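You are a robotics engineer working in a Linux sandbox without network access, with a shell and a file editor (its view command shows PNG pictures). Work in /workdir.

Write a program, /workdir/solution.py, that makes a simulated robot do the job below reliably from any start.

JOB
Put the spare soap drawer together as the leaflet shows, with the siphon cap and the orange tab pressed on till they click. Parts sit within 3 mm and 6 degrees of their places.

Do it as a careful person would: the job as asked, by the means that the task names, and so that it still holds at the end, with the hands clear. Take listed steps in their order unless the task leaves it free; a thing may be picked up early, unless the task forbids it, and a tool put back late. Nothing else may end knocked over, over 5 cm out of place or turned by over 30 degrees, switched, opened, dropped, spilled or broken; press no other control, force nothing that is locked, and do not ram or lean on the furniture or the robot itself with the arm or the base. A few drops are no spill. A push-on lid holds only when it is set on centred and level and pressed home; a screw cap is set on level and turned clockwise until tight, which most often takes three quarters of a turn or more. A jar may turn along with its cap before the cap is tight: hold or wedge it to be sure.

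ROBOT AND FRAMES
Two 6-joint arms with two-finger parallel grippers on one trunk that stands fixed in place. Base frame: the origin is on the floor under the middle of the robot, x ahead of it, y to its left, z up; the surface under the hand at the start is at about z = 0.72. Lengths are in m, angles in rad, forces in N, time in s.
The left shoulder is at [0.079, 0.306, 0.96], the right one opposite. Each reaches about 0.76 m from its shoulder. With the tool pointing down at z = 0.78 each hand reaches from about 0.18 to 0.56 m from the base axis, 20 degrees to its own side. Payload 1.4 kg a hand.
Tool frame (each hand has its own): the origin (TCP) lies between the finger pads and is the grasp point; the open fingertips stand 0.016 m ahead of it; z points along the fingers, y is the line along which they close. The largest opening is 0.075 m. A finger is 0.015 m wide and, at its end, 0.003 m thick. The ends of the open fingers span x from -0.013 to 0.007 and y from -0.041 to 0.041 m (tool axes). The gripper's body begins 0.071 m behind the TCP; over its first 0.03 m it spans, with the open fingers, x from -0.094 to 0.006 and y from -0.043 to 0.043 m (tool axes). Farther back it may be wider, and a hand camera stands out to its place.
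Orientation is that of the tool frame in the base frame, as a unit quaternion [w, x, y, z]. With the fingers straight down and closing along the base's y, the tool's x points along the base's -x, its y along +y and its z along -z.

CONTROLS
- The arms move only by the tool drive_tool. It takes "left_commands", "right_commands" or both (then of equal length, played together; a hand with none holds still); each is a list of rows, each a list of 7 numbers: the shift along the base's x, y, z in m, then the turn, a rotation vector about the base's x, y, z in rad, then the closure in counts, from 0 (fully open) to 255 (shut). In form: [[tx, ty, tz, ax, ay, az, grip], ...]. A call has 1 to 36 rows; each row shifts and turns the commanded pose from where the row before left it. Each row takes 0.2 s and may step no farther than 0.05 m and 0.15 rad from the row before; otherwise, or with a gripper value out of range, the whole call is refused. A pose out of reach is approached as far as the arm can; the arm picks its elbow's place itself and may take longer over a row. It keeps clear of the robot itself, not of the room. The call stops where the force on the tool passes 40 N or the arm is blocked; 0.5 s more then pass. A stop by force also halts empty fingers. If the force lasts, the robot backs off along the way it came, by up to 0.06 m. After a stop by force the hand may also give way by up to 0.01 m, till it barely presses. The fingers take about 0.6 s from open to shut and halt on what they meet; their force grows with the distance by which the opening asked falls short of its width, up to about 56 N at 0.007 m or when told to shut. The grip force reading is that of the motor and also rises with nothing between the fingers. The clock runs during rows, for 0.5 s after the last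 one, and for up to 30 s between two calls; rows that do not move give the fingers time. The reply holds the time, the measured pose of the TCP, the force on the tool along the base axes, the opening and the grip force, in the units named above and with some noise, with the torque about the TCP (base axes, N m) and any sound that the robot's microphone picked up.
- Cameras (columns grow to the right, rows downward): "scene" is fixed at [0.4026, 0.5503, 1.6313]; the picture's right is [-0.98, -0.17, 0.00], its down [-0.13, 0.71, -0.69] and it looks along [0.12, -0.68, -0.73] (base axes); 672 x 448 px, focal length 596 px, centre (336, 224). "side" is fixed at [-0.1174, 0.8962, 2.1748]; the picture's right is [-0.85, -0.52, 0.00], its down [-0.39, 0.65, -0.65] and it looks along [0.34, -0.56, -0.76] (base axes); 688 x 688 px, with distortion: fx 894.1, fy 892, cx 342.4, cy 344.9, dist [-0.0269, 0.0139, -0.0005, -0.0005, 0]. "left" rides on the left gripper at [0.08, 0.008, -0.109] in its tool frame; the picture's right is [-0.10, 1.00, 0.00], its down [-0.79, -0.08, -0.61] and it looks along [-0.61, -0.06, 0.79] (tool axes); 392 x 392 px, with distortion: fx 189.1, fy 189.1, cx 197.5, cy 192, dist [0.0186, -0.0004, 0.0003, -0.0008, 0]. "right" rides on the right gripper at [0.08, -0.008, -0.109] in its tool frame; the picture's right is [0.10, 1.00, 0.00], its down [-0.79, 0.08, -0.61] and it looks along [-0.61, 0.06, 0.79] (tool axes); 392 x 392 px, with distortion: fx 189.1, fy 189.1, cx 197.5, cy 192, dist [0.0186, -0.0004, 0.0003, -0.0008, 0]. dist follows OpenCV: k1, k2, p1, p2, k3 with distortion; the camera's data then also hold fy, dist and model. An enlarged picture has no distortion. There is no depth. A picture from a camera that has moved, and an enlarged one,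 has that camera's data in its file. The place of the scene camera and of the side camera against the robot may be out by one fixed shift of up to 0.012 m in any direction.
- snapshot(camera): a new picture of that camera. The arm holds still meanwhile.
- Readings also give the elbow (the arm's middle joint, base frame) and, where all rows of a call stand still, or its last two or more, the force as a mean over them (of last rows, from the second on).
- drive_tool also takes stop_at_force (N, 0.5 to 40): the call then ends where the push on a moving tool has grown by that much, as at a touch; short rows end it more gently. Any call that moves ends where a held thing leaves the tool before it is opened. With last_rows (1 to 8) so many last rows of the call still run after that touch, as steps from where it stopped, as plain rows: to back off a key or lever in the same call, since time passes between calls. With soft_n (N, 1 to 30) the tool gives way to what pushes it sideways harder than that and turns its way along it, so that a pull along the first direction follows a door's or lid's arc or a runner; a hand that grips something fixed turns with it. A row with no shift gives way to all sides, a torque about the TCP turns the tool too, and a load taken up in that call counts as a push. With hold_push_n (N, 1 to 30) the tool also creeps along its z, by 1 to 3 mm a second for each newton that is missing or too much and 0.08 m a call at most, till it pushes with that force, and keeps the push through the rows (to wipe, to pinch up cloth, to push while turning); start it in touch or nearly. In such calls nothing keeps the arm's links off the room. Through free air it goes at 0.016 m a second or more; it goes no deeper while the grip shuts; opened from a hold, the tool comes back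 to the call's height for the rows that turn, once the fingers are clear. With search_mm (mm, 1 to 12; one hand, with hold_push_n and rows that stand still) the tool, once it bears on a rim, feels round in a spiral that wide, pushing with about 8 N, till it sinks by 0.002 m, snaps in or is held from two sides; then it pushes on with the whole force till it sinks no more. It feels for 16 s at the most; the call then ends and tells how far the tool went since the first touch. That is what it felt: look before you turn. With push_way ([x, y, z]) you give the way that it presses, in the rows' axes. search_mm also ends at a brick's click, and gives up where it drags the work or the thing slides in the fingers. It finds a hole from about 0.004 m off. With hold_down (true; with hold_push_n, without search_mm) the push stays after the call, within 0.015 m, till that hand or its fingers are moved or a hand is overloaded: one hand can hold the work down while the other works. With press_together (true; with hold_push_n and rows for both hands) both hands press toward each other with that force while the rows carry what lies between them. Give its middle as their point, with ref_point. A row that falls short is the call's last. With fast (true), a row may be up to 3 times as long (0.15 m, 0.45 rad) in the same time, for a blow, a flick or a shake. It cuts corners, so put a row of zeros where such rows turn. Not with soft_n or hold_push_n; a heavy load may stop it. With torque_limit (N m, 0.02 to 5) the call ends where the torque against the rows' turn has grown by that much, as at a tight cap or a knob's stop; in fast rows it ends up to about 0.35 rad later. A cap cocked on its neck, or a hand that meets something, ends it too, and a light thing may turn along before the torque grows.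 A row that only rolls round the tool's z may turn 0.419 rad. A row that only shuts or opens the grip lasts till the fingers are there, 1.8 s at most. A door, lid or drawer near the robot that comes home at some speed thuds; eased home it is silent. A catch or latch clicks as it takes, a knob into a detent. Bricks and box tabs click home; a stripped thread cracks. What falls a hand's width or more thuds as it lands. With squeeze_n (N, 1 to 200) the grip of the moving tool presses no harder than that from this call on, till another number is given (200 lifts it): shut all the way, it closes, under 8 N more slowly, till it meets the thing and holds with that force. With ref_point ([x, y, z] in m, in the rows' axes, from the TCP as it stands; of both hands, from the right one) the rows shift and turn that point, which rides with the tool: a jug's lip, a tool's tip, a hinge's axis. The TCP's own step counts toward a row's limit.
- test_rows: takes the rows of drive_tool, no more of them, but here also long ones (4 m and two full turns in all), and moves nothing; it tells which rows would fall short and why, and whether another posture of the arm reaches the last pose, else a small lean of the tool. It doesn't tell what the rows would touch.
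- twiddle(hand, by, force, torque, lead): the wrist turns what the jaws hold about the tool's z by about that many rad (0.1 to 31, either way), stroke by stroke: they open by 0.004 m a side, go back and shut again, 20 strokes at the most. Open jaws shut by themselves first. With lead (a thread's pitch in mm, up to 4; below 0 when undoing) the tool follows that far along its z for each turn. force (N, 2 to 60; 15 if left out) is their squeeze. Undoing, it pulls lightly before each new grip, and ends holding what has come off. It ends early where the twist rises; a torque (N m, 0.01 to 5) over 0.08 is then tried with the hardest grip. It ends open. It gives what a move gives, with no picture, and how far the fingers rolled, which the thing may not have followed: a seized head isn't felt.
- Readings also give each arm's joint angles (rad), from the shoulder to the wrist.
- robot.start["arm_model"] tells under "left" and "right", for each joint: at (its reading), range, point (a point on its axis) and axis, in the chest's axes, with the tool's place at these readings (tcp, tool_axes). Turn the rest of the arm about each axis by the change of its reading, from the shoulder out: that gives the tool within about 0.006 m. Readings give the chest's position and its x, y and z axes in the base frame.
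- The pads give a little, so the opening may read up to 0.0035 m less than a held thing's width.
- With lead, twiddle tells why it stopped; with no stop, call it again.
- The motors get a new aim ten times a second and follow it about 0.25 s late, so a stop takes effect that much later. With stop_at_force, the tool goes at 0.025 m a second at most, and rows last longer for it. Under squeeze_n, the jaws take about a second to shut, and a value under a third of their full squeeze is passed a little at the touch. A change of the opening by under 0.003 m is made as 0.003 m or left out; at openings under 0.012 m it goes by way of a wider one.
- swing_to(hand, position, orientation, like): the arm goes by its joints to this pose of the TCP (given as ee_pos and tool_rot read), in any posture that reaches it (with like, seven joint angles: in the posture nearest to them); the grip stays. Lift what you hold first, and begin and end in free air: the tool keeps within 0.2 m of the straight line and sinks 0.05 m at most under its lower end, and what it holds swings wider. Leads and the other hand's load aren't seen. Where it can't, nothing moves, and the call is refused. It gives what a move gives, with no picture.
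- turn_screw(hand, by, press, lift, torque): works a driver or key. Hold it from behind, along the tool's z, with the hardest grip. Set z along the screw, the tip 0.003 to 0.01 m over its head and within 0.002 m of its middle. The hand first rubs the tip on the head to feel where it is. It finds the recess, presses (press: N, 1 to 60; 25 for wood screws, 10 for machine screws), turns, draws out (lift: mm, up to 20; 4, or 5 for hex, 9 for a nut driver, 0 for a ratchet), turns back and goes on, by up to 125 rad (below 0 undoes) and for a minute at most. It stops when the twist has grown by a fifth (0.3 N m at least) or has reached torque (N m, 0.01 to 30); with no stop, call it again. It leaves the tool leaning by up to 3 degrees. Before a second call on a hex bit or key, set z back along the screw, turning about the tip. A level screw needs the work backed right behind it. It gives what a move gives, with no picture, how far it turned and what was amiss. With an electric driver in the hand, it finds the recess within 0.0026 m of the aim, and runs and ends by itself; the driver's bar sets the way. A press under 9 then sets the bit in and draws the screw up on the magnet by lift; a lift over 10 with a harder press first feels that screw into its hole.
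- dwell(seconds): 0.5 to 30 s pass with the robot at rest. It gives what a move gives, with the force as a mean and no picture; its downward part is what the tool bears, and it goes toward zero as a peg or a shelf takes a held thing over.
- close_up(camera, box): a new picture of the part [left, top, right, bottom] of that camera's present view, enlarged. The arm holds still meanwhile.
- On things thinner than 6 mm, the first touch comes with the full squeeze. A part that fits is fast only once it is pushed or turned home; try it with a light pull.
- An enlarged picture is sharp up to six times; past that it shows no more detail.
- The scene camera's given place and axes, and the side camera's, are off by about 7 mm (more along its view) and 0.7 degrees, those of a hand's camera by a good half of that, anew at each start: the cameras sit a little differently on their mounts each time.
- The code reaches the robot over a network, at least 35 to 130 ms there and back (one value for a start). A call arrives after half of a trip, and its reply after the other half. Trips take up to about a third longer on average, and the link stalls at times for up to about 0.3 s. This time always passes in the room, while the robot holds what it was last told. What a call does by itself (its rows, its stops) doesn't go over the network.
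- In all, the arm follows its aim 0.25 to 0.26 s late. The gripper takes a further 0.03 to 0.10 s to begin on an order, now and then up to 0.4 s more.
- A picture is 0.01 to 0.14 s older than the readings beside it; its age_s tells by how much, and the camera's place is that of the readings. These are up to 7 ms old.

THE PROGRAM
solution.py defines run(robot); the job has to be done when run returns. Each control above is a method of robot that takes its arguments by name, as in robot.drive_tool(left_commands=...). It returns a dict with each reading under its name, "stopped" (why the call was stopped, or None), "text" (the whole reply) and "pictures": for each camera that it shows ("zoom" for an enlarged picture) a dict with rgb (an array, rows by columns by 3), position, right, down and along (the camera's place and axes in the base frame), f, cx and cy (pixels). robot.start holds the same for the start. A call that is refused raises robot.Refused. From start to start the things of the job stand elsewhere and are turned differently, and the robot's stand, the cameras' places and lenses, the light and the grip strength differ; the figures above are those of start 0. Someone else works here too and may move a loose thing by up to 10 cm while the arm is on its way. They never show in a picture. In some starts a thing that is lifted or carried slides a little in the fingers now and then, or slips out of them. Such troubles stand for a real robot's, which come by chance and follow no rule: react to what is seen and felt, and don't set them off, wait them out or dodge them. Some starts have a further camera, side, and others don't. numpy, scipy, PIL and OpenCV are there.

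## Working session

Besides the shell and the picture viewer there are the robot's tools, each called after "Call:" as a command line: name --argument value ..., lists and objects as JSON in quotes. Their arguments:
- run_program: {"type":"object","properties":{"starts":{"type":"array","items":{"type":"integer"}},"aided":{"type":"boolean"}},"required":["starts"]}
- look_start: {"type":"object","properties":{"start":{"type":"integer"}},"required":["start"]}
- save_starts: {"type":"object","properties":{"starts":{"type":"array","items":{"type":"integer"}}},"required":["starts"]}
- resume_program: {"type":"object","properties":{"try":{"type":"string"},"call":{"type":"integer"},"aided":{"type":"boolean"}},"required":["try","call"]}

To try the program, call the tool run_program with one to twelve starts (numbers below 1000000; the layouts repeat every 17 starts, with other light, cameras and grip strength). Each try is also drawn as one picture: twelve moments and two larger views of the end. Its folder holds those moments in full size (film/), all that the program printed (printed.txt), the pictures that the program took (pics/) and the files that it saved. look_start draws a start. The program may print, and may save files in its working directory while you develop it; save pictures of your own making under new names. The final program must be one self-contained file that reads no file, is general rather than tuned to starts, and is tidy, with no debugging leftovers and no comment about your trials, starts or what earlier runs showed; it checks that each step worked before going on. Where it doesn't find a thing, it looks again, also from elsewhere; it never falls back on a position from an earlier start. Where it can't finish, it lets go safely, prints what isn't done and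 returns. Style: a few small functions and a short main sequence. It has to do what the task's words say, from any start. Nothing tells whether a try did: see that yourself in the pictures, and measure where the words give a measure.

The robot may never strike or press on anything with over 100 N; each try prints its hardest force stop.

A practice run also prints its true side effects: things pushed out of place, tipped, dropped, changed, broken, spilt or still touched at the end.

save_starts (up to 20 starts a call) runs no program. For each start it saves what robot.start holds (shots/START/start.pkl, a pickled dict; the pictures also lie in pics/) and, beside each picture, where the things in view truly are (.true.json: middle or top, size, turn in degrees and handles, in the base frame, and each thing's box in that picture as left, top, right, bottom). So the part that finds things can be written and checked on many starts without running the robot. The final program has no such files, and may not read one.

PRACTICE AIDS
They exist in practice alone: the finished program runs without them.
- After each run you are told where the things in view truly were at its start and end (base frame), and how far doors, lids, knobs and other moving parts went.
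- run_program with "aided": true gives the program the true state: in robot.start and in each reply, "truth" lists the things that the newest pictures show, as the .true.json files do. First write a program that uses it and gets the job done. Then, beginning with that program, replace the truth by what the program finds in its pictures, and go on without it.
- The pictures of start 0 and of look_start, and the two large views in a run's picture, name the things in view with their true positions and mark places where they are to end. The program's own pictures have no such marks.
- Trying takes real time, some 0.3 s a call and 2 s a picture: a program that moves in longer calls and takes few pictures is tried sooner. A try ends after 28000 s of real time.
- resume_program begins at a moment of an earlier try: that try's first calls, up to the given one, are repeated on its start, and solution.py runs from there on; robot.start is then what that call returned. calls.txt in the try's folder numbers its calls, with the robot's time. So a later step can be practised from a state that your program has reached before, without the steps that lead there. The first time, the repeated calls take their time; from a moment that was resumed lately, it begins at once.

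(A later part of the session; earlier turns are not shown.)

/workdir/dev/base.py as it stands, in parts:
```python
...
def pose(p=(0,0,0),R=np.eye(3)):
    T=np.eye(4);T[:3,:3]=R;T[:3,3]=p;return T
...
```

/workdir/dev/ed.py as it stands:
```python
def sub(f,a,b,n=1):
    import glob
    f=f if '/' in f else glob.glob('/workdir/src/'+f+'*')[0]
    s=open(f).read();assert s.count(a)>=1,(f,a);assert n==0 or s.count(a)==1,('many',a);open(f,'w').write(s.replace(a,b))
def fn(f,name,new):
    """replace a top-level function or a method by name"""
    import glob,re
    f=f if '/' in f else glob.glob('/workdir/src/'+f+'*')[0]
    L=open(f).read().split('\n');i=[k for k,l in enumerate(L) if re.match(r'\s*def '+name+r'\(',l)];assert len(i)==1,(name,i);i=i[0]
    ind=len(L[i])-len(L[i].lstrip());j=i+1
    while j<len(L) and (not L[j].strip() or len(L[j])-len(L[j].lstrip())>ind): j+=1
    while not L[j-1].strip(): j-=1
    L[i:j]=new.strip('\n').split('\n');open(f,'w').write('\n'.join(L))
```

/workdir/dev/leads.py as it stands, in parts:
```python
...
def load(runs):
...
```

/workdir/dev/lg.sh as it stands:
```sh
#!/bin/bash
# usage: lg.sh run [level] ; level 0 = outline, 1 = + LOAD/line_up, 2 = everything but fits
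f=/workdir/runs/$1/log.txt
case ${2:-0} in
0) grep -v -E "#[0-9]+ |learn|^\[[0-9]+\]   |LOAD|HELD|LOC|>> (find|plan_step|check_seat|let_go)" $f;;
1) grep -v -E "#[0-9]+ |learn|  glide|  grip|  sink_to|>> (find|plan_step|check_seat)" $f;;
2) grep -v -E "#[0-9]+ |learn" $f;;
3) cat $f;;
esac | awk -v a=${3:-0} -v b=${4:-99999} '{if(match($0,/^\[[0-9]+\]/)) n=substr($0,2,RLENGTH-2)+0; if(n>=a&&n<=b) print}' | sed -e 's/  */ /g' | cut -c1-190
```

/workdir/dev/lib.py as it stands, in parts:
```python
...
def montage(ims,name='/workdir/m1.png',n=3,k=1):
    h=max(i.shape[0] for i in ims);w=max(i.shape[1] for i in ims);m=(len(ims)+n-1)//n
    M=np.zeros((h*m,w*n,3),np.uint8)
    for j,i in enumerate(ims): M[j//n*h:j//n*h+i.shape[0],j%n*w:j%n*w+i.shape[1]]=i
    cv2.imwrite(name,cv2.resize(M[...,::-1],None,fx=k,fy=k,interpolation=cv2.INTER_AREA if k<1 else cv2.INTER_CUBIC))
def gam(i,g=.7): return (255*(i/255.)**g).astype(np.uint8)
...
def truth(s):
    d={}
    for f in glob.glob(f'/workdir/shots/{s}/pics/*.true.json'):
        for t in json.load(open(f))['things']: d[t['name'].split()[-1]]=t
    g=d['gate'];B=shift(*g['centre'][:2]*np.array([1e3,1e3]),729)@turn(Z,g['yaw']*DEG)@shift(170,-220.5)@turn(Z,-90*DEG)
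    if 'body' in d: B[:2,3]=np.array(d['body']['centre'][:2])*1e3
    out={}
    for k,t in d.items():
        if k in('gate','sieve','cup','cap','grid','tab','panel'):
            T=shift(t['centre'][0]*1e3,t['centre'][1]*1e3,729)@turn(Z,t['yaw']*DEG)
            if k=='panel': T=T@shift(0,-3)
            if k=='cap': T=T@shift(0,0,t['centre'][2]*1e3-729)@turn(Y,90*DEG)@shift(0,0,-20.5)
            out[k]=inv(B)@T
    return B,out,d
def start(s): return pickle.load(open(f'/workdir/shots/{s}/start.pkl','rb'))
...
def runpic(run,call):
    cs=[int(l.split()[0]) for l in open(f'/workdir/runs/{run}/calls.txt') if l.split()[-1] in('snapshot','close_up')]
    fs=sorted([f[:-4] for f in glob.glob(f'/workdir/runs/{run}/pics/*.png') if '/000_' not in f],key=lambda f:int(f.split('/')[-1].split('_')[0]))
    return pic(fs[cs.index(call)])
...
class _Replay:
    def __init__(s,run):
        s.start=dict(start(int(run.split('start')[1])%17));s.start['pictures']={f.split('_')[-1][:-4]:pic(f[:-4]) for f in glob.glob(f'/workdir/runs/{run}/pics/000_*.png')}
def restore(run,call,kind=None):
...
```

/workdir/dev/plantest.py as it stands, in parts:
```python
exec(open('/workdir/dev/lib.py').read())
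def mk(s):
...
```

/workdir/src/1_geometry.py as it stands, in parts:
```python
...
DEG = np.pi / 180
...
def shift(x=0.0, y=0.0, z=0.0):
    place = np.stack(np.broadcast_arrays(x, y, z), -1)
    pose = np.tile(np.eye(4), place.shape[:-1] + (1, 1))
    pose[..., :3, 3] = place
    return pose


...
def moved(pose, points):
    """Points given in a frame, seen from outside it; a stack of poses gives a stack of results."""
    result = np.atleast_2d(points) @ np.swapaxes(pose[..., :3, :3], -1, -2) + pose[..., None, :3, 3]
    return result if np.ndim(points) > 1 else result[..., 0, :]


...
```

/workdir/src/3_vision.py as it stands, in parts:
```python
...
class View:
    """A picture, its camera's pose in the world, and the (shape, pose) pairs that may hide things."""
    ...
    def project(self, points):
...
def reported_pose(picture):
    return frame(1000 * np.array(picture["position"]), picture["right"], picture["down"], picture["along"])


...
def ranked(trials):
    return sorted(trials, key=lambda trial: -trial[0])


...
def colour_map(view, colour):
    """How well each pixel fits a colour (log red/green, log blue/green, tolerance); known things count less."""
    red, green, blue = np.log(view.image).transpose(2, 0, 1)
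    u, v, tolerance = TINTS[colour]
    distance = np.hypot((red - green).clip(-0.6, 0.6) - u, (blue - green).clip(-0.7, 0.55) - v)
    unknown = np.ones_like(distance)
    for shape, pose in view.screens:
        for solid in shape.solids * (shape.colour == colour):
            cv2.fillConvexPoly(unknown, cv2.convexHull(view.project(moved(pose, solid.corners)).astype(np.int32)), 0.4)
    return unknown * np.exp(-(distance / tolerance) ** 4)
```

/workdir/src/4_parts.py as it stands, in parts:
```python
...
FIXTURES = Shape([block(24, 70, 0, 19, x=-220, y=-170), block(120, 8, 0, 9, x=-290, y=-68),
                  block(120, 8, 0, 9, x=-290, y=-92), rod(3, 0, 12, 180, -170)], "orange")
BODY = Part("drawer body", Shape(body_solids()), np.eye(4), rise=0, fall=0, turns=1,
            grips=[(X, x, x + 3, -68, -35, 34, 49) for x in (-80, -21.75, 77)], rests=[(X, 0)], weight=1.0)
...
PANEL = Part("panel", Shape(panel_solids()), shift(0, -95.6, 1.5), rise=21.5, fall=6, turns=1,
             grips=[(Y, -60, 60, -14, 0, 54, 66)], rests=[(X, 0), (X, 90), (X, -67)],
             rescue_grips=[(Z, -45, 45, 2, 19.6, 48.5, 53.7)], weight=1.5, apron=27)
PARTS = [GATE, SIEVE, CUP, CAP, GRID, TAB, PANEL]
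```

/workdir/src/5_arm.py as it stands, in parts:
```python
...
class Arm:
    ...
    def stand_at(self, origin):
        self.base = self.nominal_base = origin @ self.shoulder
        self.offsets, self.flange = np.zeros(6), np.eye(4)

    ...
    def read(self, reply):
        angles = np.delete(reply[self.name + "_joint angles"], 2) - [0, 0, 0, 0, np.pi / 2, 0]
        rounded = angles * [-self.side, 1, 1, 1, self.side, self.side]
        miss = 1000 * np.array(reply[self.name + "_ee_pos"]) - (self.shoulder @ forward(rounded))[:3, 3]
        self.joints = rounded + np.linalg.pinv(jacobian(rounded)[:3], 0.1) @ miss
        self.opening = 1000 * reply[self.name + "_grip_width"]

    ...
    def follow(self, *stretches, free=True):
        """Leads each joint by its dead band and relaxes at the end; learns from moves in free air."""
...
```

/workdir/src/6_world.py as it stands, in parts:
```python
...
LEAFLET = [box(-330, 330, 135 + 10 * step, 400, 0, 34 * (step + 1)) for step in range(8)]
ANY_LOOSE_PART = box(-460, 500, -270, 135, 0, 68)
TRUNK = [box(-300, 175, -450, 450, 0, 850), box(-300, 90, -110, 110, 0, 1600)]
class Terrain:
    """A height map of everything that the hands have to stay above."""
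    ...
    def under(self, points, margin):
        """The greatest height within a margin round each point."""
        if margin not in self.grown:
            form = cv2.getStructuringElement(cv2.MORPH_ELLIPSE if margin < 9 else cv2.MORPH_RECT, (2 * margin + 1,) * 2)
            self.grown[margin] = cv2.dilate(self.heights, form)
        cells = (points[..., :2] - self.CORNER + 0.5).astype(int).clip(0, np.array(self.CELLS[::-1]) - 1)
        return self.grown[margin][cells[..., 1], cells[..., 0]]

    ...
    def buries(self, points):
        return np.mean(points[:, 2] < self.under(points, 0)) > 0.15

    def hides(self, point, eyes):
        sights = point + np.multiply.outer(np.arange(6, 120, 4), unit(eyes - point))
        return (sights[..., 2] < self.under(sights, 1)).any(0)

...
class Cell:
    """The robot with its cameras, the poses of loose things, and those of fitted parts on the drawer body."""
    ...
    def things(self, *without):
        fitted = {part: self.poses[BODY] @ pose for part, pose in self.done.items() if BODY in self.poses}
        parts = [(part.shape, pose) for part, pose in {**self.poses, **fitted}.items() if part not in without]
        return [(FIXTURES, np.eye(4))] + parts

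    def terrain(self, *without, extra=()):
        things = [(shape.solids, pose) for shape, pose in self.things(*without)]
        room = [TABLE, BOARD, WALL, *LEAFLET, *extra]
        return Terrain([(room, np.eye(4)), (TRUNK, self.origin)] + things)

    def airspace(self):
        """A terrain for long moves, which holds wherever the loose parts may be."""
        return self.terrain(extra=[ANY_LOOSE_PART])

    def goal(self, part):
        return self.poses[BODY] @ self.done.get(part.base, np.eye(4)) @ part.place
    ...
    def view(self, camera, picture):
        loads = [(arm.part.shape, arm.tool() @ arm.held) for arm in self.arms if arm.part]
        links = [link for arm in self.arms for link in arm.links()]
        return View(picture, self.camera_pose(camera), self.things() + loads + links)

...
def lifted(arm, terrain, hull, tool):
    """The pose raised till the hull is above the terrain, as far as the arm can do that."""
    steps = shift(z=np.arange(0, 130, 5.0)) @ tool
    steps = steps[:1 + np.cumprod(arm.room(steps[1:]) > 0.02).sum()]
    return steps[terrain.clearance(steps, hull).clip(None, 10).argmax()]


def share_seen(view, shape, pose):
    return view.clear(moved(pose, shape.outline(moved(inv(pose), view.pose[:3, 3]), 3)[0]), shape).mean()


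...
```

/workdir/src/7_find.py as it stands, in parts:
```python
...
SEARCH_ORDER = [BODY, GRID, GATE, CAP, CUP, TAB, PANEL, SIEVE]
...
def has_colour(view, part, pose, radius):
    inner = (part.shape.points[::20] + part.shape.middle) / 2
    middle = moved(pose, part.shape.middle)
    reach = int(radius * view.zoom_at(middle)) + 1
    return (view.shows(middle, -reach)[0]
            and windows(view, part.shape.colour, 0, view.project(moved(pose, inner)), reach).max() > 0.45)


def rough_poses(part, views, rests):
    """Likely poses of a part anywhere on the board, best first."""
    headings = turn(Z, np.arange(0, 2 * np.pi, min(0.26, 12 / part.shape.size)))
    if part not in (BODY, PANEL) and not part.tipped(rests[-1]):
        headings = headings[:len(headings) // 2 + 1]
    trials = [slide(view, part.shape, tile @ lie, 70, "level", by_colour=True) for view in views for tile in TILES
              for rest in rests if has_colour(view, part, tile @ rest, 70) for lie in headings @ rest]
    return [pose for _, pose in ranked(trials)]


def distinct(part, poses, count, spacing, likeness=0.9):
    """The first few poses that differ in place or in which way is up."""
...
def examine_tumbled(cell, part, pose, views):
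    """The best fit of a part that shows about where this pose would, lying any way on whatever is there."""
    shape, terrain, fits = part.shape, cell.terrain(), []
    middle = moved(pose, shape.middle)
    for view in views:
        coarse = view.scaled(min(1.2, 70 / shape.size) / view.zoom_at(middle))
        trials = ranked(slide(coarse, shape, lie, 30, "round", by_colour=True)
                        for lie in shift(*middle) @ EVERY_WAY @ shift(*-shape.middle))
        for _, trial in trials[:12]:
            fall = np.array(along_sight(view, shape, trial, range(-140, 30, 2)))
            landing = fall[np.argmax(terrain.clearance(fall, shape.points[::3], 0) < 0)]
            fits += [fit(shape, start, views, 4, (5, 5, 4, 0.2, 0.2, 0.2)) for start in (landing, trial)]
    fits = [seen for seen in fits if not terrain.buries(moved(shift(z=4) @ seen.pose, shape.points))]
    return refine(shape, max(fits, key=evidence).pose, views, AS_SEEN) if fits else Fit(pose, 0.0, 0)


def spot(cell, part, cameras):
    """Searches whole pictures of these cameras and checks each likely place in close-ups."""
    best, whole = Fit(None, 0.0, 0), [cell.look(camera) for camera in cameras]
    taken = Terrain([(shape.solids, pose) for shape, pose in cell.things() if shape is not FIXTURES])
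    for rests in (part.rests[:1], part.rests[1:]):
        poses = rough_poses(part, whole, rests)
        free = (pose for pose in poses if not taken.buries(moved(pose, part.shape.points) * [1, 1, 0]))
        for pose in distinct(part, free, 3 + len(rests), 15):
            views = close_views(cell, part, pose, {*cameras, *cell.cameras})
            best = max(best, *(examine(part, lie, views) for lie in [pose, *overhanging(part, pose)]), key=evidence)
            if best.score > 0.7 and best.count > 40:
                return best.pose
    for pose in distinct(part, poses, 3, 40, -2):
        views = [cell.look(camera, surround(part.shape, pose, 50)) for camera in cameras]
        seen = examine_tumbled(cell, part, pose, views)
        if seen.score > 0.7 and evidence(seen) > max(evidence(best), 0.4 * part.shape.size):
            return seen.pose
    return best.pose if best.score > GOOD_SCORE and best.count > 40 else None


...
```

View /workdir/m1.png

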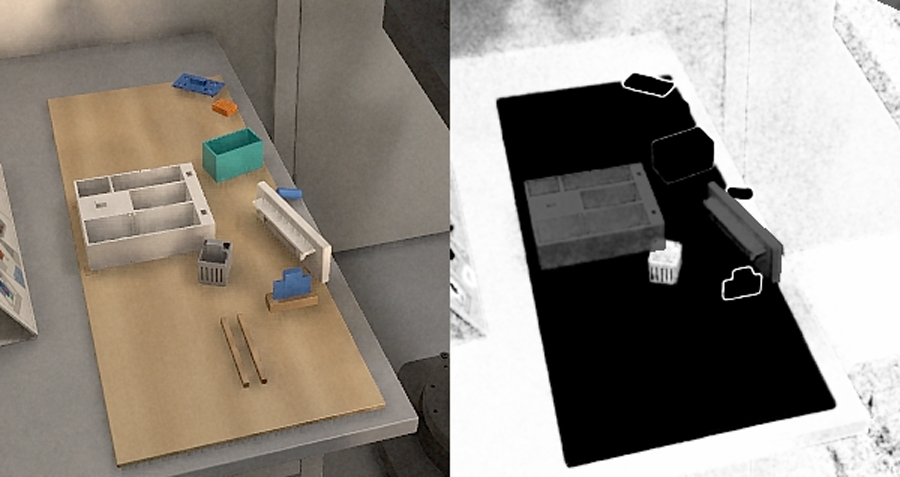

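```bash
cd /workdir && python3 - <<'P'
exec(open('dev/ed.py').read())
sub('3','''        for solid in shape.solids * (shape.colour == colour):
            cv2.fillConvexPoly(unknown, cv2.convexHull(view.project(moved(pose, solid.corners)).astype(np.int32)), 0.4)
''','''        for corners in (moved(pose, solid.corners) for solid in shape.solids if shape.colour == colour):
            if moved(inv(view.pose), corners)[:, 2].min() > 5:
                cv2.fillConvexPoly(unknown, cv2.convexHull(view.project(corners).astype(np.int32)), 0.4)
''')
sub('7','''    return [pose for _, pose in ranked(trials)]
''','''    return [pose for _, pose in ranked((score / (1 + off_board(pose) / 60), pose) for score, pose in trials)]
''')
sub('7','''def rough_poses(''','''def off_board(pose):
    return norm((abs(pose[:2, 3] - [0, -60]) - [430, 180]).clip(0))


def rough_poses(''')
P
cat > dev/roughall.py <<'P'
exec(open('/workdir/dev/lib.py').read())
ss=sorted(int(d) for d in os.listdir('/workdir/shots') if d.isdigit())[int(sys.argv[1])::2]
for s in ss:
    class R: start=start(s)
    B,P,d=truth(s);c=Cell(R);pic_=R.start['pictures']['scene']
    v=View(pic_,inv(B)@reported_pose(pic_));c.poses[BODY]=np.eye(4)
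    for a in c.arms: a.stand_at(inv(B))
    c.cameras['scene']=v.pose;o=[]
    for p in SEARCH_ORDER[1:]:
        if p.name not in P: continue
        v=c.view('scene',pic_);T=P[p.name];share=share_seen(v,p.shape,T)
        taken=Terrain([(sh.solids,q) for sh,q in c.things() if sh is not FIXTURES])
        L=distinct(p,(q for q in rough_poses(p,[v],p.rests[:1]) if not taken.buries(moved(q,p.shape.points)*[1,1,0])),8,15)
        r=next((k for k,q in enumerate(L) if norm(moved(q-T,p.shape.middle))<(40 if p is PANEL else 32)),99)
        c.poses[p]=L[r] if r<99 else T
        if share>.9:
            u=v.project(moved(c.poses[p],(p.shape.points[::20]+p.shape.middle)/2)).astype(int).clip(0,v.size-1);col=colour_map(v,p.shape.colour)[u[:,1],u[:,0]].mean()
            if r>0 or col<.6: o.append('%s r%d c%.2f'%(p.name,r,col))
    if o: print(s,o,flush=True)
P
export OMP_NUM_THREADS=1; (python3 dev/roughall.py 0 >/tmp/a.txt 2>&1 & python3 dev/roughall.py 1 >/tmp/b.txt 2>&1; wait); cat /tmp/a.txt /tmp/b.txt
```

```text
14 ['cup r4 c0.85']
27 ['cap r1 c0.95']
32 ['grid r3 c0.58', 'cap r6 c0.54', 'tab r99 c0.06']
20011 ['sieve r4 c0.86']
18 ['grid r99 c0.00', 'cap r99 c0.00', 'cup r1 c0.97', 'tab r99 c0.25', 'sieve r99 c0.50']
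38 ['grid r2 c0.61', 'panel r1 c1.00']
```

```bash
cd /workdir && dev/lg.sh 030_start32 2 101 123
```

```text
[101] << check_seat gate MISFIT [ 0. 0.2 0.2 0.1 -0.2 0.3]
[101] ADV sieve t=481
[102] >> plan_step sieve
[102] << plan_step left tilt 45 w 12.0 cost 2.5 None q [ 0.43 0.19 2.79 -0.65 -0.02 -0.03]
[102] >> take
[106] grip calls 1 28.0 ->27.3
[108] glide calls 1 by [-2.8 2.6 -0.8] miss [-0. -1.4 -1.7 -0.4 -0. 0.3]
[110] glide calls 1 by [ -0.6 1.1 -21.5] miss [ 1. -2. -1.8 -0.5 -0.2 0. ]
[111] glide calls 1 by [-1.1 2. -5.2] miss [ 1.2 -2.5 -2.2 -0.6 -0.4 0. ]
[112] sink_to calls 1 by 2.2 short -1.5
[114] glide calls 1 by [-0.3 2.5 8.5] miss [-0.1 0.4 0.2 0.1 0.1 -0.1]
[115] glide calls 1 by [-0. -0.4 -7.2] miss [ 1.7 -1.7 -1.2 -0.2 -0.2 -0. ]
[115] sink_to calls 0 by 1.2 short -1.2
[117] grip calls 1 0 ->11.3
[118] glide calls 1 by [ 0. 0. 25.] miss [ 0.2 -2.9 -2.1 -0.1 -0. 0.1]
[119] HELD f96 0.69/0.68/0.69 0.69 [-0.2 -0.1 0.3 -0.1 0.2 0. ] open 11.3
[119] >> seat left
[120] glide calls 1 by [ 0. 0. 55.] miss [ 0.4 -1.8 -2.3 -0.1 0. 0. ]
[121] TEXT ['heard: thud', 'stopped in row 11 (left hand): the held thing left the tool; the commanded pose is now the measured one']
[121] SLIP sieve [-336.29 -30.2 98.98]
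Trying again: the part slipped out of the fingers.
[121] ADV sieve t=553
[122] >> find sieve
[123] TEXT ['heard: thud, thud']
Trying again: the sieve is not to be found.
```

```bash
cd /workdir && sed -n 118,124p runs/030_start32/calls.txt; ls runs/030_start32/film | head -20; python3 - <<'P'
exec(open('dev/lib.py').read())
run='030_start32';cs=[int(l.split()[0]) for l in open(f'runs/{run}/calls.txt') if l.split()[-1] in('snapshot','close_up')];cs=[c for c in cs if 118<c<126];print(cs)
montage([cv2.resize(gam(runpic(run,c)['rgb']),None,fx=1,fy=1) for c in cs[:2]],n=2,k=1)
P
```

```text
118 297.2 s drive_tool
119 297.3 s close_up
120 300.6 s drive_tool
121 303.3 s drive_tool
122 303.4 s snapshot
123 309.8 s drive_tool
124 309.9 s snapshot
00_0s.png
01_46s.png
02_82s.png
03_133s.png
04_137s.png
05_186s.png
06_235s.png
07_303s.png
08_412s.png
09_505s.png
10_571s.png
11_648s.png
[119, 122, 124, 125]
```

View /workdir/m1.png

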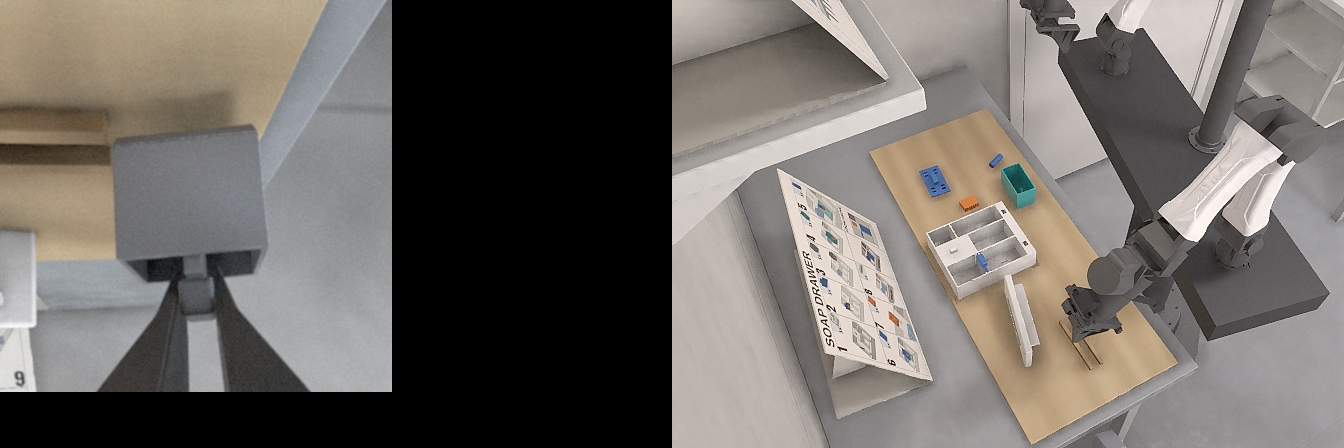

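```bash
cd /workdir && python3 - <<'P'
exec(open('dev/lib.py').read())
run='030_start32';f=cv2.imread(f'runs/{run}/film/07_303s.png')[...,::-1];print(f.shape)
a=cv2.resize(gam(runpic(run,122)['rgb'],.55)[220:400,340:540],None,fx=3,fy=3,interpolation=cv2.INTER_CUBIC)
montage([a,cv2.resize(gam(f),None,fx=540/f.shape[0],fy=540/f.shape[0])],n=2,k=.9)
P
```

```text
(400, 640, 3)
```

View /workdir/m1.png

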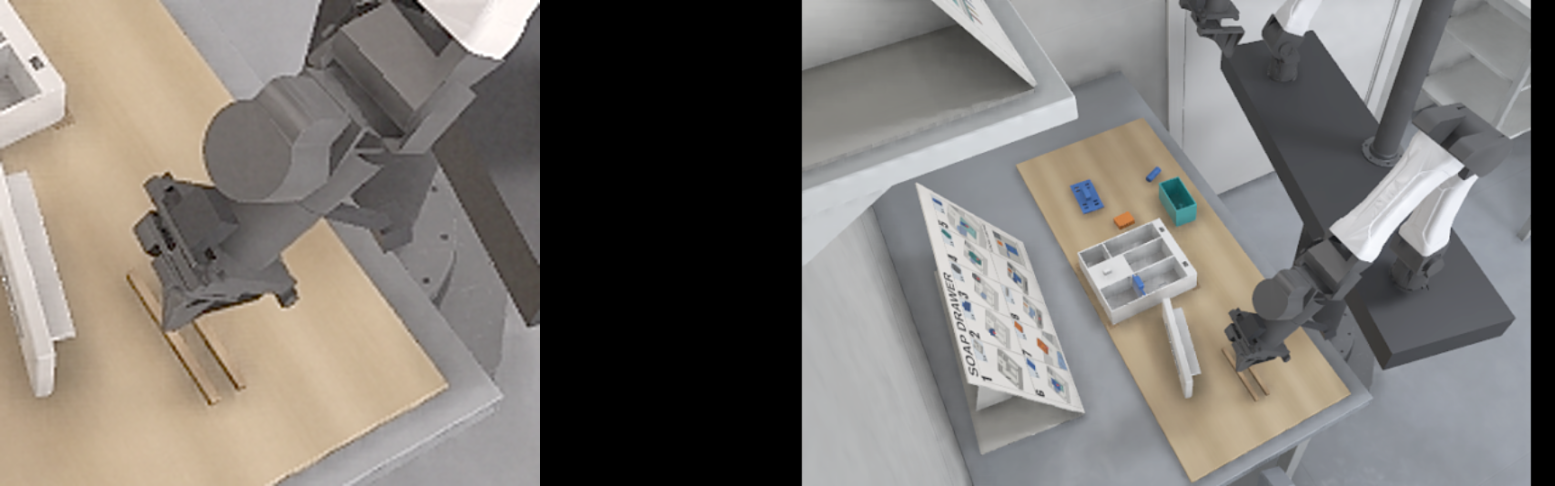

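```bash
cd /workdir && for f in runs/02[2-5]_*/log.txt runs/030_*/log.txt; do awk -v f=$f '/SLIP/{s=$0;p=prev;w=1} !/#[0-9]+ |TEXT|learn/{prev=$0} /<< find/&&w{split(f,a,"/");print a[2],"|",substr(p,1,40),"|",s,"|",$0;w=0}' $f; done | sed 's/  */ /g' | cut -c1-220
```

```text
025_start25 | [353] glide calls 1 by [ 0. 0. 55.] m | [354] SLIP cap [ 431.58 -196.49 114.83] | [371] << find cap [ 437.57 -214.29 0.82] err [-3.35 -4.92 1.82] 99.9
025_start25 | [725] >> seat right | [726] SLIP panel [183.69 -80.96 80.78] | [741] << find panel [ 193.18 -105.14 12.87] err [ 0.26 1.66 -0.13] 180.2
030_start23 | [196] grip calls 1 0 ->14.4 | [197] SLIP cap [ 25.4 -124.33 28.14] | [202] << find cap [ 48.71 -131.88 7.4 ] err [ 0.37 -0.79 -0.6 ] 269.8
030_start23 | [412] glide calls 1 by [ 0. 0. 60.] m | [413] SLIP panel [-277.41 12.1 105.39] | [418] << find panel [-295. -5.35 35.19] err [-2.15 -2.64 1.19] 0.8
030_start23 | [432] grip calls 1 0 ->13.7 | [433] SLIP panel [-295.31 -0.26 23.73] | [480] << find panel [-295.64 -4.16 35.03] err [-1.67 -2.32 1.03] 0.1
030_start23 | [526] grip calls 1 0 ->13.7 | [527] SLIP panel [274.72 -93.63 18.67] | [535] << find panel [ 285.83 -128.94 13.81] err [-1.16 1.06 0.81] 0.2
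030_start30 | [133] glide calls 1 by [ 0. 0. 60.] m | [134] SLIP sieve [-17.33 -14.54 107.88] | [148] << find sieve [ -63.78 -180.12 26.64] err [-0.84 -0.1 1.64] 0.4
030_start30 | [343] grip calls 1 0 ->14.9 | [344] SLIP cap [237.65 -77.09 34.31] | [349] << find cap [220.21 -86.47 7.45] err [ 0.7 -1.24 -0.55] 92.0
030_start33 | [308] grip calls 1 0 ->31.0 | [309] SLIP grid [ 394.62 -122.07 21.15] | [314] << find grid [ 389.96 -120.66 10.72] err [-3.36 -0.8 2.72] 179.9
030_start33 | [472] grip calls 1 0 ->13.4 | [473] SLIP panel [-164.88 -119.42 23.1 ] | [477] << find panel [-162.32 -115.86 34.66] err [-0.92 -1.32 0.66] 0.0
```

```bash
cd /workdir && python3 - <<'P'
exec(open('dev/ed.py').read())
fn('6','airspace','''
    def airspace(self):
        """A terrain for long moves: a load is carried low, empty hands stay above wherever parts may be."""
        return self.terrain(extra=[] if any(arm.part for arm in self.arms) else [ANY_LOOSE_PART])
''')
sub('6','135, 0, 68)','135, 0, 63)')
sub('6','hull).clip(None, 10).argmax()','hull).clip(None, 18).argmax()')
sub('7','distinct(part, free, 3 + len(rests), 15)','distinct(part, free, 4 + len(rests), 15)')
P
dev/lg.sh 030_start27 0 34 200 | cut -c1-120; dev/lg.sh 030_start27 3 36 130 | grep -v -E "examine_tumbled fit" | cut -c1-50 | awk '{printf "%s %s %s %s %s; ",$1,$2,$5,$6,$7}' | cut -c1-1800
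```

```text
[34] ADV gate t=185
[80] << find grid [ 428.94 -174.84 9.33] err [-3.24 -4.29 1.33] -0.7
[83] << find gate [-220.29 -169.72 30.37] err [-1.76 1.83 0.37] -0.6
[88] << find cap [-239.32 -184.44 74.29] err [-127.9 -21.62 66.29] 195.4
[92] << find cup [196.38 -33.95 27.63] err [-0.4 -0.61 -0.37] -0.4
[134] << find tab [ 128.57 -157.37 9.35] err [-1.11 -3.55 2.35] 179.1
[137] << find panel [-308.99 -51.7 36.23] err [-2.37 0.34 2.23] -0.7
[139] << find sieve [-314.82 -208.82 32.96] err [-3.6 1.42 1.96] -0.7
[139] << plan_step left tilt 33 w 26.0 cost 3.6 None q [-0.42 0.56 1.9 0.84 0.56 1.9 ]
[139] >> take
[153] >> seat left
[186] << check_seat gate MISFIT [-0.3 -0.2 0.1 0.3 0.1 0.2]
[186] ADV sieve t=1294
[192] << find cap [-111.56 -159.39 7.77] err [-2.75 0.94 -0.23] 267.5
[192] << plan_step left tilt 51 w 24.0 cost 4.0 None q [-0.14 0.17 2.81 -0.66 0.46 0.45]
[192] >> take
[38] #16 grid 0.27 263; [39] #17 grid 0.31 211; [40] #18 grid 0.25 254; [41] #19 grid 0.26 244; [42] #20 grid 0.30 304; [42] #21 grid 0.30 304; [43] #22 grid 0.31 261; [43] #23 grid 0.32 261; [44] #24 grid 0.31 224; [44] #25 grid 0.31 224; [45] #26 grid 0.25 248; [45] #27 grid 0.25 248; [46] #28 grid 0.31 258; [46] #29 grid 0.30 260; [47] #54 grid 0.48 331; [48] #79 grid 0.51 306; [49] #104 grid 0.50 303; [52] #105 grid 0.35 407; [53] #106 grid 0.28 402; [54] #107 grid 0.28 97; [54] #108 grid 0.56 52; [54] #109 grid 0.56 52; [55] #110 grid 0.31 280; [55] #111 grid 0.31 280; [55] #112 grid 0.45 398; [55] #113 grid 0.39 114; [56] #114 grid 0.24 297; [56] #115 grid 0.24 297; [56] #116 grid 0.31 394; [56] #117 grid 0.29 300; [57] #118 grid 0.17 132; [57] #119 grid 0.22 138; [57] #120 grid 0.25 30; [57] #121 grid 0.25 30; [58] #146 grid 0.00 0; [59] #171 grid 0.00 0; [60] #196 grid 0.00 0; [64] #197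 grid 0.24 399; [65] #198 grid 0.33 415; [66] #199 grid 0.31 331; [67] #200 grid 0.22 385; [67] #201 grid 0.22 364; [68] #202 grid 0.19 311; [68] #203 grid 0.19 311; [68] #204 grid 0.17 289; [68] #205 grid 0.18 319; [69] #206 grid 0.33 293; [69] #207 grid 0.33 293; [69] #208 grid 0.25 294; [69] #209 grid 0.28 401; [70] #210 grid 0.24 276; [70] #211 grid 0.28 276; [70] #212 grid 0.29 339; [70] #213 grid 0.29 339; [71] #214 grid 0.22 276; [71] #215 grid 0.21 276; [71] #216 grid 0.19 339; [71] #217 grid 0.19 339; [72] #218 grid 0.29 301; [72] #219 grid 0.29 301; [73] #244 grid 0.00 0; [74] #269 grid 0.00 0; [75] #294 grid 0.00 0; [80] #295 grid 0.40 563; [80] #296 grid 0.77 557; [80] << [ 428.94 -174.84; [80] >>   ; [83] #297 gate 0.77 110; [83] << [-220.29 -169.72 30.37]; [83] >>   ; [85] #298 cap 0.39 58; [85] #299 cap 0.48 88; [86] #300 cap 0.52 98; [86] #301 cap 0.63 61; [86] #30
```

```bash
cd /workdir && dev/lg.sh 030_start27 3 84 134 | grep -v -E "examine_tumbled fit" | awk '$6>0.6{printf "%s %s %s %s %s %s; ",$1,$2,$3,$5,$6,$7}'; python3 - <<'P'
exec(open('dev/lib.py').read())
run='030_start27';montage([gam(runpic(run,37)['rgb'])],n=1)
P
```

```text
[86] #301 examine cap 0.63 61; [86] #303 examine cap 0.61 61; [88] #330 examine_tumbled cap 0.81 61; [92] #331 examine cup 0.89 330; [92] #332 examine cup 0.86 334; [96] #334 examine tab 0.79 40; [97] #335 examine tab 0.79 40; [99] #339 examine tab 0.64 26; [102] #345 examine tab 0.62 35; [103] #346 examine tab 0.68 59; [103] #347 examine tab 0.68 59; [104] #372 examine_tumbled tab 0.62 85; [114] #399 examine tab 0.69 32; [119] #404 examine tab 0.64 131; [119] #405 examine tab 0.64 131; [125] #436 examine_tumbled tab 0.63 99; [126] #461 examine_tumbled tab 0.61 107; [134] #462 examine tab 0.78 145; [134] << find [ 128.57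 -157.37; 
```

View /workdir/m1.png

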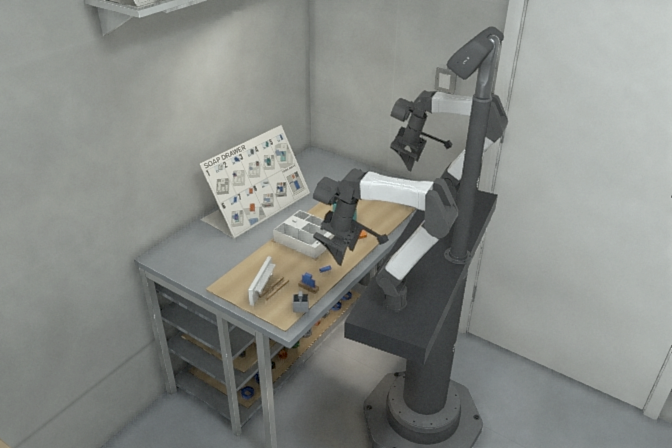

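```bash
cd /workdir && python3 - <<'P'
exec(open('dev/ed.py').read())
sub('3','''astype(np.int32)), 0.4)''','''astype(np.int32)), weight)''')
sub('3','''    unknown = np.ones_like(distance)
''','''    unknown, weight = np.ones_like(distance), 0.4 if colour == "plain" else 0.2
''')
sub('7','''    fits = [seen for seen in fits if not terrain.buries(moved(shift(z=4) @ seen.pose, shape.points))]
''','''    fits = [seen for seen in fits if terrain.bears(moved(seen.pose, shape.points))
            and (shape.colour == "plain" or any(has_colour(view, part, seen.pose, 0) for view in views))]
''')
sub('6','''    def hides(self, point, eyes):''','''    def bears(self, points):
        """Whether a thing with these points on it would lie on the terrain, neither in it nor over it."""
        return not self.buries(points + 4 * Z) and (points[:, 2] - self.under(points, 5)).min() < 8

    def hides(self, point, eyes):''')
P
dev/lg.sh 030_start31 1 181 300 | grep -v -E "HELD|LOC" | cut -c1-110; dev/lg.sh 030_start31 1 373 480 | grep -v -E "LOC" | cut -c1-90
```

```text
[181] << check_seat cup MISFIT [ 0.2 -0.5 -0. -0.2 0.1 -0.2]
[181] ADV cap t=771
[182] >> check_heading cap
[183] << plan_step right tilt 30 w 41.0 cost 10.7 [ 305.58 -104.01 8. ] q [-0.06 1.08 1.14 0.39 0.19 0.53]
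[183] >> take
[195] >> set_down right
[204] >> let_go right
[207] ADV cap t=887
[208] << plan_step right tilt 42 w 16.0 cost 4.3 None q [-0.68 1.36 0.86 1.09 0.65 -1.19]
[208] >> take
Trying again: the fingers do not get round the cap.
[245] ADV cap t=1049
[246] >> check_heading cap
[247] << plan_step right tilt 24 w 16.0 cost 4.4 None q [-0.6 1.16 1.09 0.91 0.35 -1.33]
[247] >> take
[260] >> seat right
[265] LOAD cap vs entry [-1.5 3.7 50.8 0.6 0.1 0.1]
[276] line_up calls 10 miss 0.93 h 5.6 q [ 0.36 0.83 1.8 -0.65 -0.43 -0.1 ]
[279] LOAD cap vs entry [ 1.8 1.4 5.8 0.5 -0.3 0.2]
[290] line_up calls 11 miss 0.76 h 6.7 q [ 0.36 0.83 1.79 -0.64 -0.43 -0.11]
[293] LOAD cap vs entry [-0.4 2.1 6.5 -0.4 -0.1 0.2]
[299] LOAD cap vs entry [ 0.1 -0.1 -9.4 -1. -0.4 0.2]
[299] >> let_go right
[373] << check_seat grid MISFIT [ 0.5 0.9 0.4 -0. -0.2 0.1]
[373] ADV tab t=1557
[374] << plan_step right tilt 56 w 28.0 cost 6.2 None q [-0.01 0.71 2.84 -1.38 -0.47 -0.39
[374] >> take
[390] HELD f321 0.81 0.81 [ 0.1 -0.2 -0.1 -0.2 1.3 0.3] open 27.1
[390] >> seat right
[394] HELD f322 0.86 0.86 [ 0.2 0. -0.4 -0.1 -0.9 0.2] open 27.1
[396] LOAD tab vs entry [ 0.8 4.5 30.1 1.6 0.5 0.3]
[402] line_up calls 5 miss 0.68 h 8.8 q [ 0.27 1.21 0.72 0.44 -0.26 -0.18]
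[403] HELD f328 0.73/0.62/0.45 0.73 [-0.2 -0. 0.5 -0.1 0.7 0. ] open 27.1
[405] LOAD tab vs entry [-0.3 2.7 8.7 -0.1 0.5 0.2]
[410] bear calls 2 3 moved [ 1.4 1.1 1.5 -0.1 0.7 -0.2]
[411] HELD f335 0.77/0.52/0.59 0.77 [-0. 0. 0.1 -0. -0. 0. ] open 27.1
[413] LOAD tab vs entry [-0.8 7.4 0.5 0.3 1.4 0. ]
[437] line_up calls 24 miss 0.76 h 4.1 q [ 0.27 1.2 0.76 0.4 -0.27 -0.18]
[438] HELD f341 0.74/0.42/0.59 0.74 [-0.2 0. 0.3 0. -0. -0.1] open 27.1
[440] LOAD tab vs entry [ 0.8 1.4 3.8 0.3 0.3 -0.1]
[458] line_up calls 18 miss 0.36 h -0.4 q [ 0.27 1.21 0.75 0.41 -0.26 -0.17]
[459] HELD f348 0.78/0.62/0.53 0.78 [-0. 0.1 0.2 0.1 -0.4 -0.1] open 27.1
[461] LOAD tab vs entry [ 0.5 -0.5 -0.6 0.2 0. 0.3]
[463] HELD f354 0.77/0.52/0.54 0.77 [ 0.4 0.1 -0.6 -0. 0.2 0.1] open 27.1
[465] LOAD tab vs entry [ 0.5 0.2 -6.4 -0.2 0.1 -0. ]
[465] >> let_go right
[470] << check_seat tab MISFIT [0.5 0.6 1.4 0.4 0.7 1.1]
[470] ADV tab t=1921
[471] >> press tab
```

```bash
cd /workdir && dev/lg.sh 030_start31 3 208 245 | grep -v has_left | cut -c1-120; python3 - <<'P'
exec(open('dev/lib.py').read())
F=pickle.load(open('runs/030_start31/follow.pkl','rb'))
for f in F:
    if 212<=f['call']<=232 or 396<=f['call']<=418: print(f['call'],f['who'][:5],int(f['free']),'last',np.sign(f['path'][-1]-f['path'][-3 if len(f['path'])>2 else 0]).astype(int),'err',((f['q']-f['path'][-1])/DEG).round(2),'band',(f['band']/DEG).round(1))
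P
```

```text
[208] >> plan_step cap
[208] << plan_step right tilt 42 w 16.0 cost 4.3 None q [-0.68 1.36 0.86 1.09 0.65 -1.19]
[208] >> take
[209] glide calls 1 by [ 0. 0. 45.] miss [ 0.1 -1.4 -0.4 0.1 -0. -0. ]
[212] grip calls 1 32.0 ->32.4
[213] #197 sight search cap 0.92 60 [-1.1 -0.8 -1.7 -0. 0. 2.6]
[214] glide calls 1 by [ -1.3 -0.9 -57.8] miss [-0.4 -0.9 -0.9 0.1 -0.2 0.3]
[215] #198 sight search cap 0.88 60 [-0.6 -1.7 -0.2 -0. 0. 4. ]
[216] glide calls 1 by [ 0.5 0.6 -22.3] miss [ 1.2 1.6 0.9 0.3 -0.4 0.2]
[217] glide calls 1 by [-1.2 -1.6 -7.9] miss [ 0.2 0.6 6.1 0.1 -0.1 0.1]
[220] sink_to calls 3 by -6.1 short 5.3
[221] #199 sight search cap 0.89 60 [-0.7 -1.6 -1.4 0. 0. 4.2]
[222] glide calls 1 by [-1.7 -1.2 0.3] miss [-0.2 -0.3 4. 0.1 -0.1 -0.1]
[223] glide calls 1 by [ 0.2 0.3 -11. ] miss [ 2.1 2.3 7.8 0.9 -0.6 0.1]
[226] sink_to calls 3 by -7.8 short 5.7
[227] #200 sight search cap 0.91 60 [-1.3 -1.2 -0.6 0. 0. 4. ]
[228] glide calls 1 by [-3. -2.3 0.6] miss [ 1.7 1.3 2.2 0.5 -0.3 0. ]
[229] glide calls 1 by [-1.7 -1.3 -9.2] miss [ 3.3 3.4 6.9 0.9 -0.7 -0.3]
[232] sink_to calls 3 by -6.9 short 6.9
[233] #201 sight search cap 0.93 60 [-0.8 -0.7 0.4 0. 0. 4.1]
[234] glide calls 1 by [-3.9 -3. 0.5] miss [ 1.8 1.4 3.2 0.5 -0.3 -0. ]
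[235] glide calls 1 by [ -1.8 -1.4 -10.2] miss [ 1.8 2.4 6.6 1. -0.6 0. ]
[238] sink_to calls 3 by -6.6 short 6.3
[239] #202 sight search cap 0.88 60 [-2.1 -1.4 -0. 0. 0. 4. ]
[240] glide calls 1 by [-3.7 -2.4 0.7] miss [ 1.3 0.2 1. 0.3 -0.1 -0.1]
[241] glide calls 1 by [-1.3 -0.2 -8. ] miss [ 2.6 1.9 7.1 0.4 -0.3 -0.2]
[244] sink_to calls 3 by -7.1 short 6.2
[245] #203 sight search cap 0.90 60 [-1.1 -1.4 -0.4 0. 0. 4.1]
Trying again: the fingers do not get round the cap.
[245] ADV cap t=1049
213 glide 1 last [-1  1  1 -1  1 -1] err [ 0.02 -0.02  0.18 -0.07 -0.17  0.39] band [0.3 1.9 0.7 0.7 0.7 0.5]
215 glide 1 last [-1  1 -1 -1  1 -1] err [ 0.04  0.24 -0.89  0.36 -0.15  0.22] band [0.3 1.9 0.7 0.7 0.8 0.5]
216 glide 0 last [-1  1  1 -1  1 -1] err [ 0.02 -0.75  0.07  0.6   0.03  0.1 ] band [0.3 1.9 0.6 0.7 0.8 0.6]
217 sink_ 0 last [0 1 0 0 0 0] err [-0.03 -0.73 -0.17 -0.2  -0.03 -0.  ] band [0.3 1.9 0.6 0.7 0.8 0.6]
218 sink_ 0 last [0 1 0 0 0 0] err [ 0.04 -1.01 -0.07  0.06  0.02 -0.01] band [0.3 1.9 0.6 0.7 0.8 0.6]
219 sink_ 0 last [0 1 0 0 0 0] err [-0.13 -1.33  0.01 -0.01 -0.02 -0.  ] band [0.3 1.9 0.6 0.7 0.8 0.6]
221 glide 1 last [ 1 -1  1  1 -1  1] err [-0.01 -0.93  0.94 -0.23  0.01 -0.12] band [0.3 1.9 0.6 0.7 0.8 0.6]
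222 glide 0 last [ 1  1 -1 -1 -1  1] err [-0.03 -1.14  0.28 -0.08  0.02  0.16] band [0.3 1.8 0.5 0.8 0.8 0.6]
223 sink_ 0 last [0 1 0 0 0 0] err [-0.   -0.84 -0.19  0.18  0.02  0.03] band [0.3 1.8 0.5 0.8 0.8 0.6]
224 sink_ 0 last [0 1 0 0 0 0] err [-0.03 -0.79 -0.7   0.35 -0.04 -0.03] band [0.3 1.8 0.5 0.8 0.8 0.6]
225 sink_ 0 last [0 1 0 0 0 0] err [ 0.02 -1.37  0.01  0.01  0.01  0.  ] band [0.3 1.8 0.5 0.8 0.8 0.6]
227 glide 1 last [ 1 -1  1 -1  1 -1] err [-0.07 -0.17 -0.3   0.01 -0.01  0.15] band [0.3 1.8 0.5 0.8 0.8 0.6]
228 glide 0 last [ 1  1 -1 -1  1 -1] err [-0.08 -1.02  0.18 -0.45  0.   -0.25] band [0.3 1.7 0.5 0.8 0.8 0.6]
229 sink_ 0 last [0 1 0 0 0 0] err [ 0.02 -0.8  -0.24  0.09 -0.01 -0.01] band [0.3 1.7 0.5 0.8 0.8 0.6]
230 sink_ 0 last [0 1 0 0 0 0] err [-0.02 -1.22  0.11 -0.01  0.11 -0.  ] band [0.3 1.7 0.5 0.8 0.8 0.6]
231 sink_ 0 last [0 1 0 0 0 0] err [-0.04 -1.71  0.36 -0.44  0.02 -0.01] band [0.3 1.7 0.5 0.8 0.8 0.6]
396 glide 1 last [ 1  1 -1  1 -1 -1] err [-0.2  -0.37 -1.16  0.27  0.04  0.18] band [0.8 1.9 0.4 0.6 0.8 0.6]
397 run_i 1 last [1 0 0 0 0 0] err [ 0.05  0.07  0.12 -0.03 -0.01  0.  ] band [0.8 1.9 0.3 0.6 0.8 0.6]
398 run_i 1 last [0 0 0 0 0 1] err [-0.17 -0.25 -0.51  0.33  0.06  0.11] band [0.8 1.9 0.3 0.6 0.8 0.6]
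399 run_i 1 last [0 0 0 0 1 1] err [-0.01  0.12  0.89  0.05  0.03  0.07] band [0.8 1.9 0.3 0.6 0.8 0.6]
400 run_i 1 last [ 0  1  1 -1  0  0] err [-0.02 -0.46 -0.59  0.1  -0.    0.  ] band [0.8 1.9 0.3 0.6 0.8 0.6]
401 run_i 1 last [ 0  1  1 -1  0  0] err [-0.02 -0.09 -0.75  0.65 -0.01  0.  ] band [0.8 2.  0.4 0.6 0.8 0.6]
405 sink_ 0 last [0 1 0 0 0 0] err [ 0.01 -0.25 -0.81 -0.48  0.01 -0.01] band [0.8 2.  0.5 0.7 0.8 0.6]
406 sink_ 0 last [0 1 0 0 0 0] err [ 0.01 -0.61 -0.53 -0.19 -0.    0.  ] band [0.8 2.  0.5 0.7 0.8 0.6]
407 sink_ 0 last [0 1 0 0 0 0] err [-0.01 -1.26  0.39 -0.66 -0.01  0.  ] band [0.8 2.  0.5 0.7 0.8 0.6]
413 sink_ 1 last [ 0 -1  0  0  0  0] err [-0.01  0.13 -1.74  1.07 -0.09  0.05] band [0.8 2.  0.5 0.7 0.8 0.6]
414 run_i 1 last [1 0 0 0 1 1] err [-0.2   0.    0.22  0.11  0.34 -0.02] band [0.8 2.  0.5 0.7 0.8 0.6]
415 run_i 1 last [1 0 0 0 0 0] err [ 0.02  0.    0.   -0.   -0.05 -0.  ] band [0.9 2.  0.5 0.7 0.7 0.6]
416 run_i 1 last [ 0  1  1 -1  0  0] err [-0.18  0.22 -0.49  0.01  0.07 -0.12] band [0.8 2.  0.5 0.7 0.7 0.6]
417 sink_ 1 last [ 0 -1  0  0  0  0] err [ 0.04  0.14 -0.15  0.63 -0.09  0.01] band [0.8 1.9 0.5 0.7 0.7 0.6]
418 run_i 1 last [1 0 0 0 0 1] err [-0.05  0.07 -0.12  0.02  0.02  0.12] band [0.8 2.  0.5 0.7 0.7 0.6]
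```

```bash
cd /workdir && python3 - <<'P'
exec(open('dev/lib.py').read())
for s in range(17):
    B,P,d=truth(s);print(s,B[:2,3].round().astype(int),round(np.arctan2(B[1,0],B[0,0])/DEG),*['%s(%d,%d)'%(p.name[:2],*moved(P[p.name],p.shape.middle)[:2]) for p in PARTS[1:] if p.name in P])
P
```

```text
0 [ 614 -211] -103 si(-215,-41) cu(300,-10) ca(197,-22) gr(329,-145) ta(141,-79) pa(-344,-20)
1 [684  24] -85 si(-135,-80) cu(110,-170) ca(16,-239) gr(382,-173) ta(289,-201) pa(-111,-195)
2 [580 -55] -101 si(-314,17) cu(214,-11) ca(157,-84) gr(396,-126) ta(147,-220) pa(-136,10)
3 [520   7] -87 si(-330,-228) cu(158,-99) ca(370,-99) gr(333,-214) ta(85,-194) pa(-253,-35)
4 [549 127] -81 si(-302,-209) cu(404,-59) ca(294,-1) gr(385,-173) ta(153,-36) pa(-237,13)
5 [674 -29] -77 si(-94,-150) cu(-26,-219) ca(248,14) gr(340,-215) ta(115,-85) pa(-289,-70)
6 [528 -59] -97 si(-150,-7) cu(354,-55) ca(99,-142) gr(367,-222) ta(40,-237) pa(-292,2)
7 [617  74] -81 si(-93,-152) cu(353,-152) ca(15,-155) gr(104,-197) ta(257,-65) pa(-201,-1)
8 [610 -63] -95 si(-337,-4) cu(248,-137) ca(413,-202) gr(279,-32) ta(23,-182) pa(-210,18)
9 [572  29] -93 si(-137,-131) cu(262,-7) ca(-106,-40) gr(320,-124) ta(51,-170) pa(-241,-42)
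10 [520 -29] -100 si(-311,-210) cu(196,-33) ca(-111,-162) gr(432,-170) ta(129,-153) pa(-306,-51)
11 [ 622 -160] -103 si(-279,19) cu(185,-75) ca(0,-172) gr(303,-141) ta(296,-25) pa(-256,-40)
12 [547  40] -87 si(-323,-203) cu(181,-14) ca(70,-191) gr(348,-41) ta(-29,-235) pa(-313,-20)
13 [ 639 -109] -102 si(-90,-158) cu(155,-138) ca(-141,-120) gr(366,-53) ta(12,-215) pa(-380,-168)
14 [ 651 -159] -94 si(-99,-203) cu(292,-53) ca(165,-11) gr(222,-41) ta(230,-236) pa(-367,-160)
15 [519  70] -78 si(-383,-94) cu(115,-159) ca(226,-161) gr(242,2) ta(139,-39) pa(-199,6)
16 [537  38] -94 si(-303,-148) cu(221,-19) ca(123,-135) gr(394,-120) ta(116,-237) pa(-161,-113)
```

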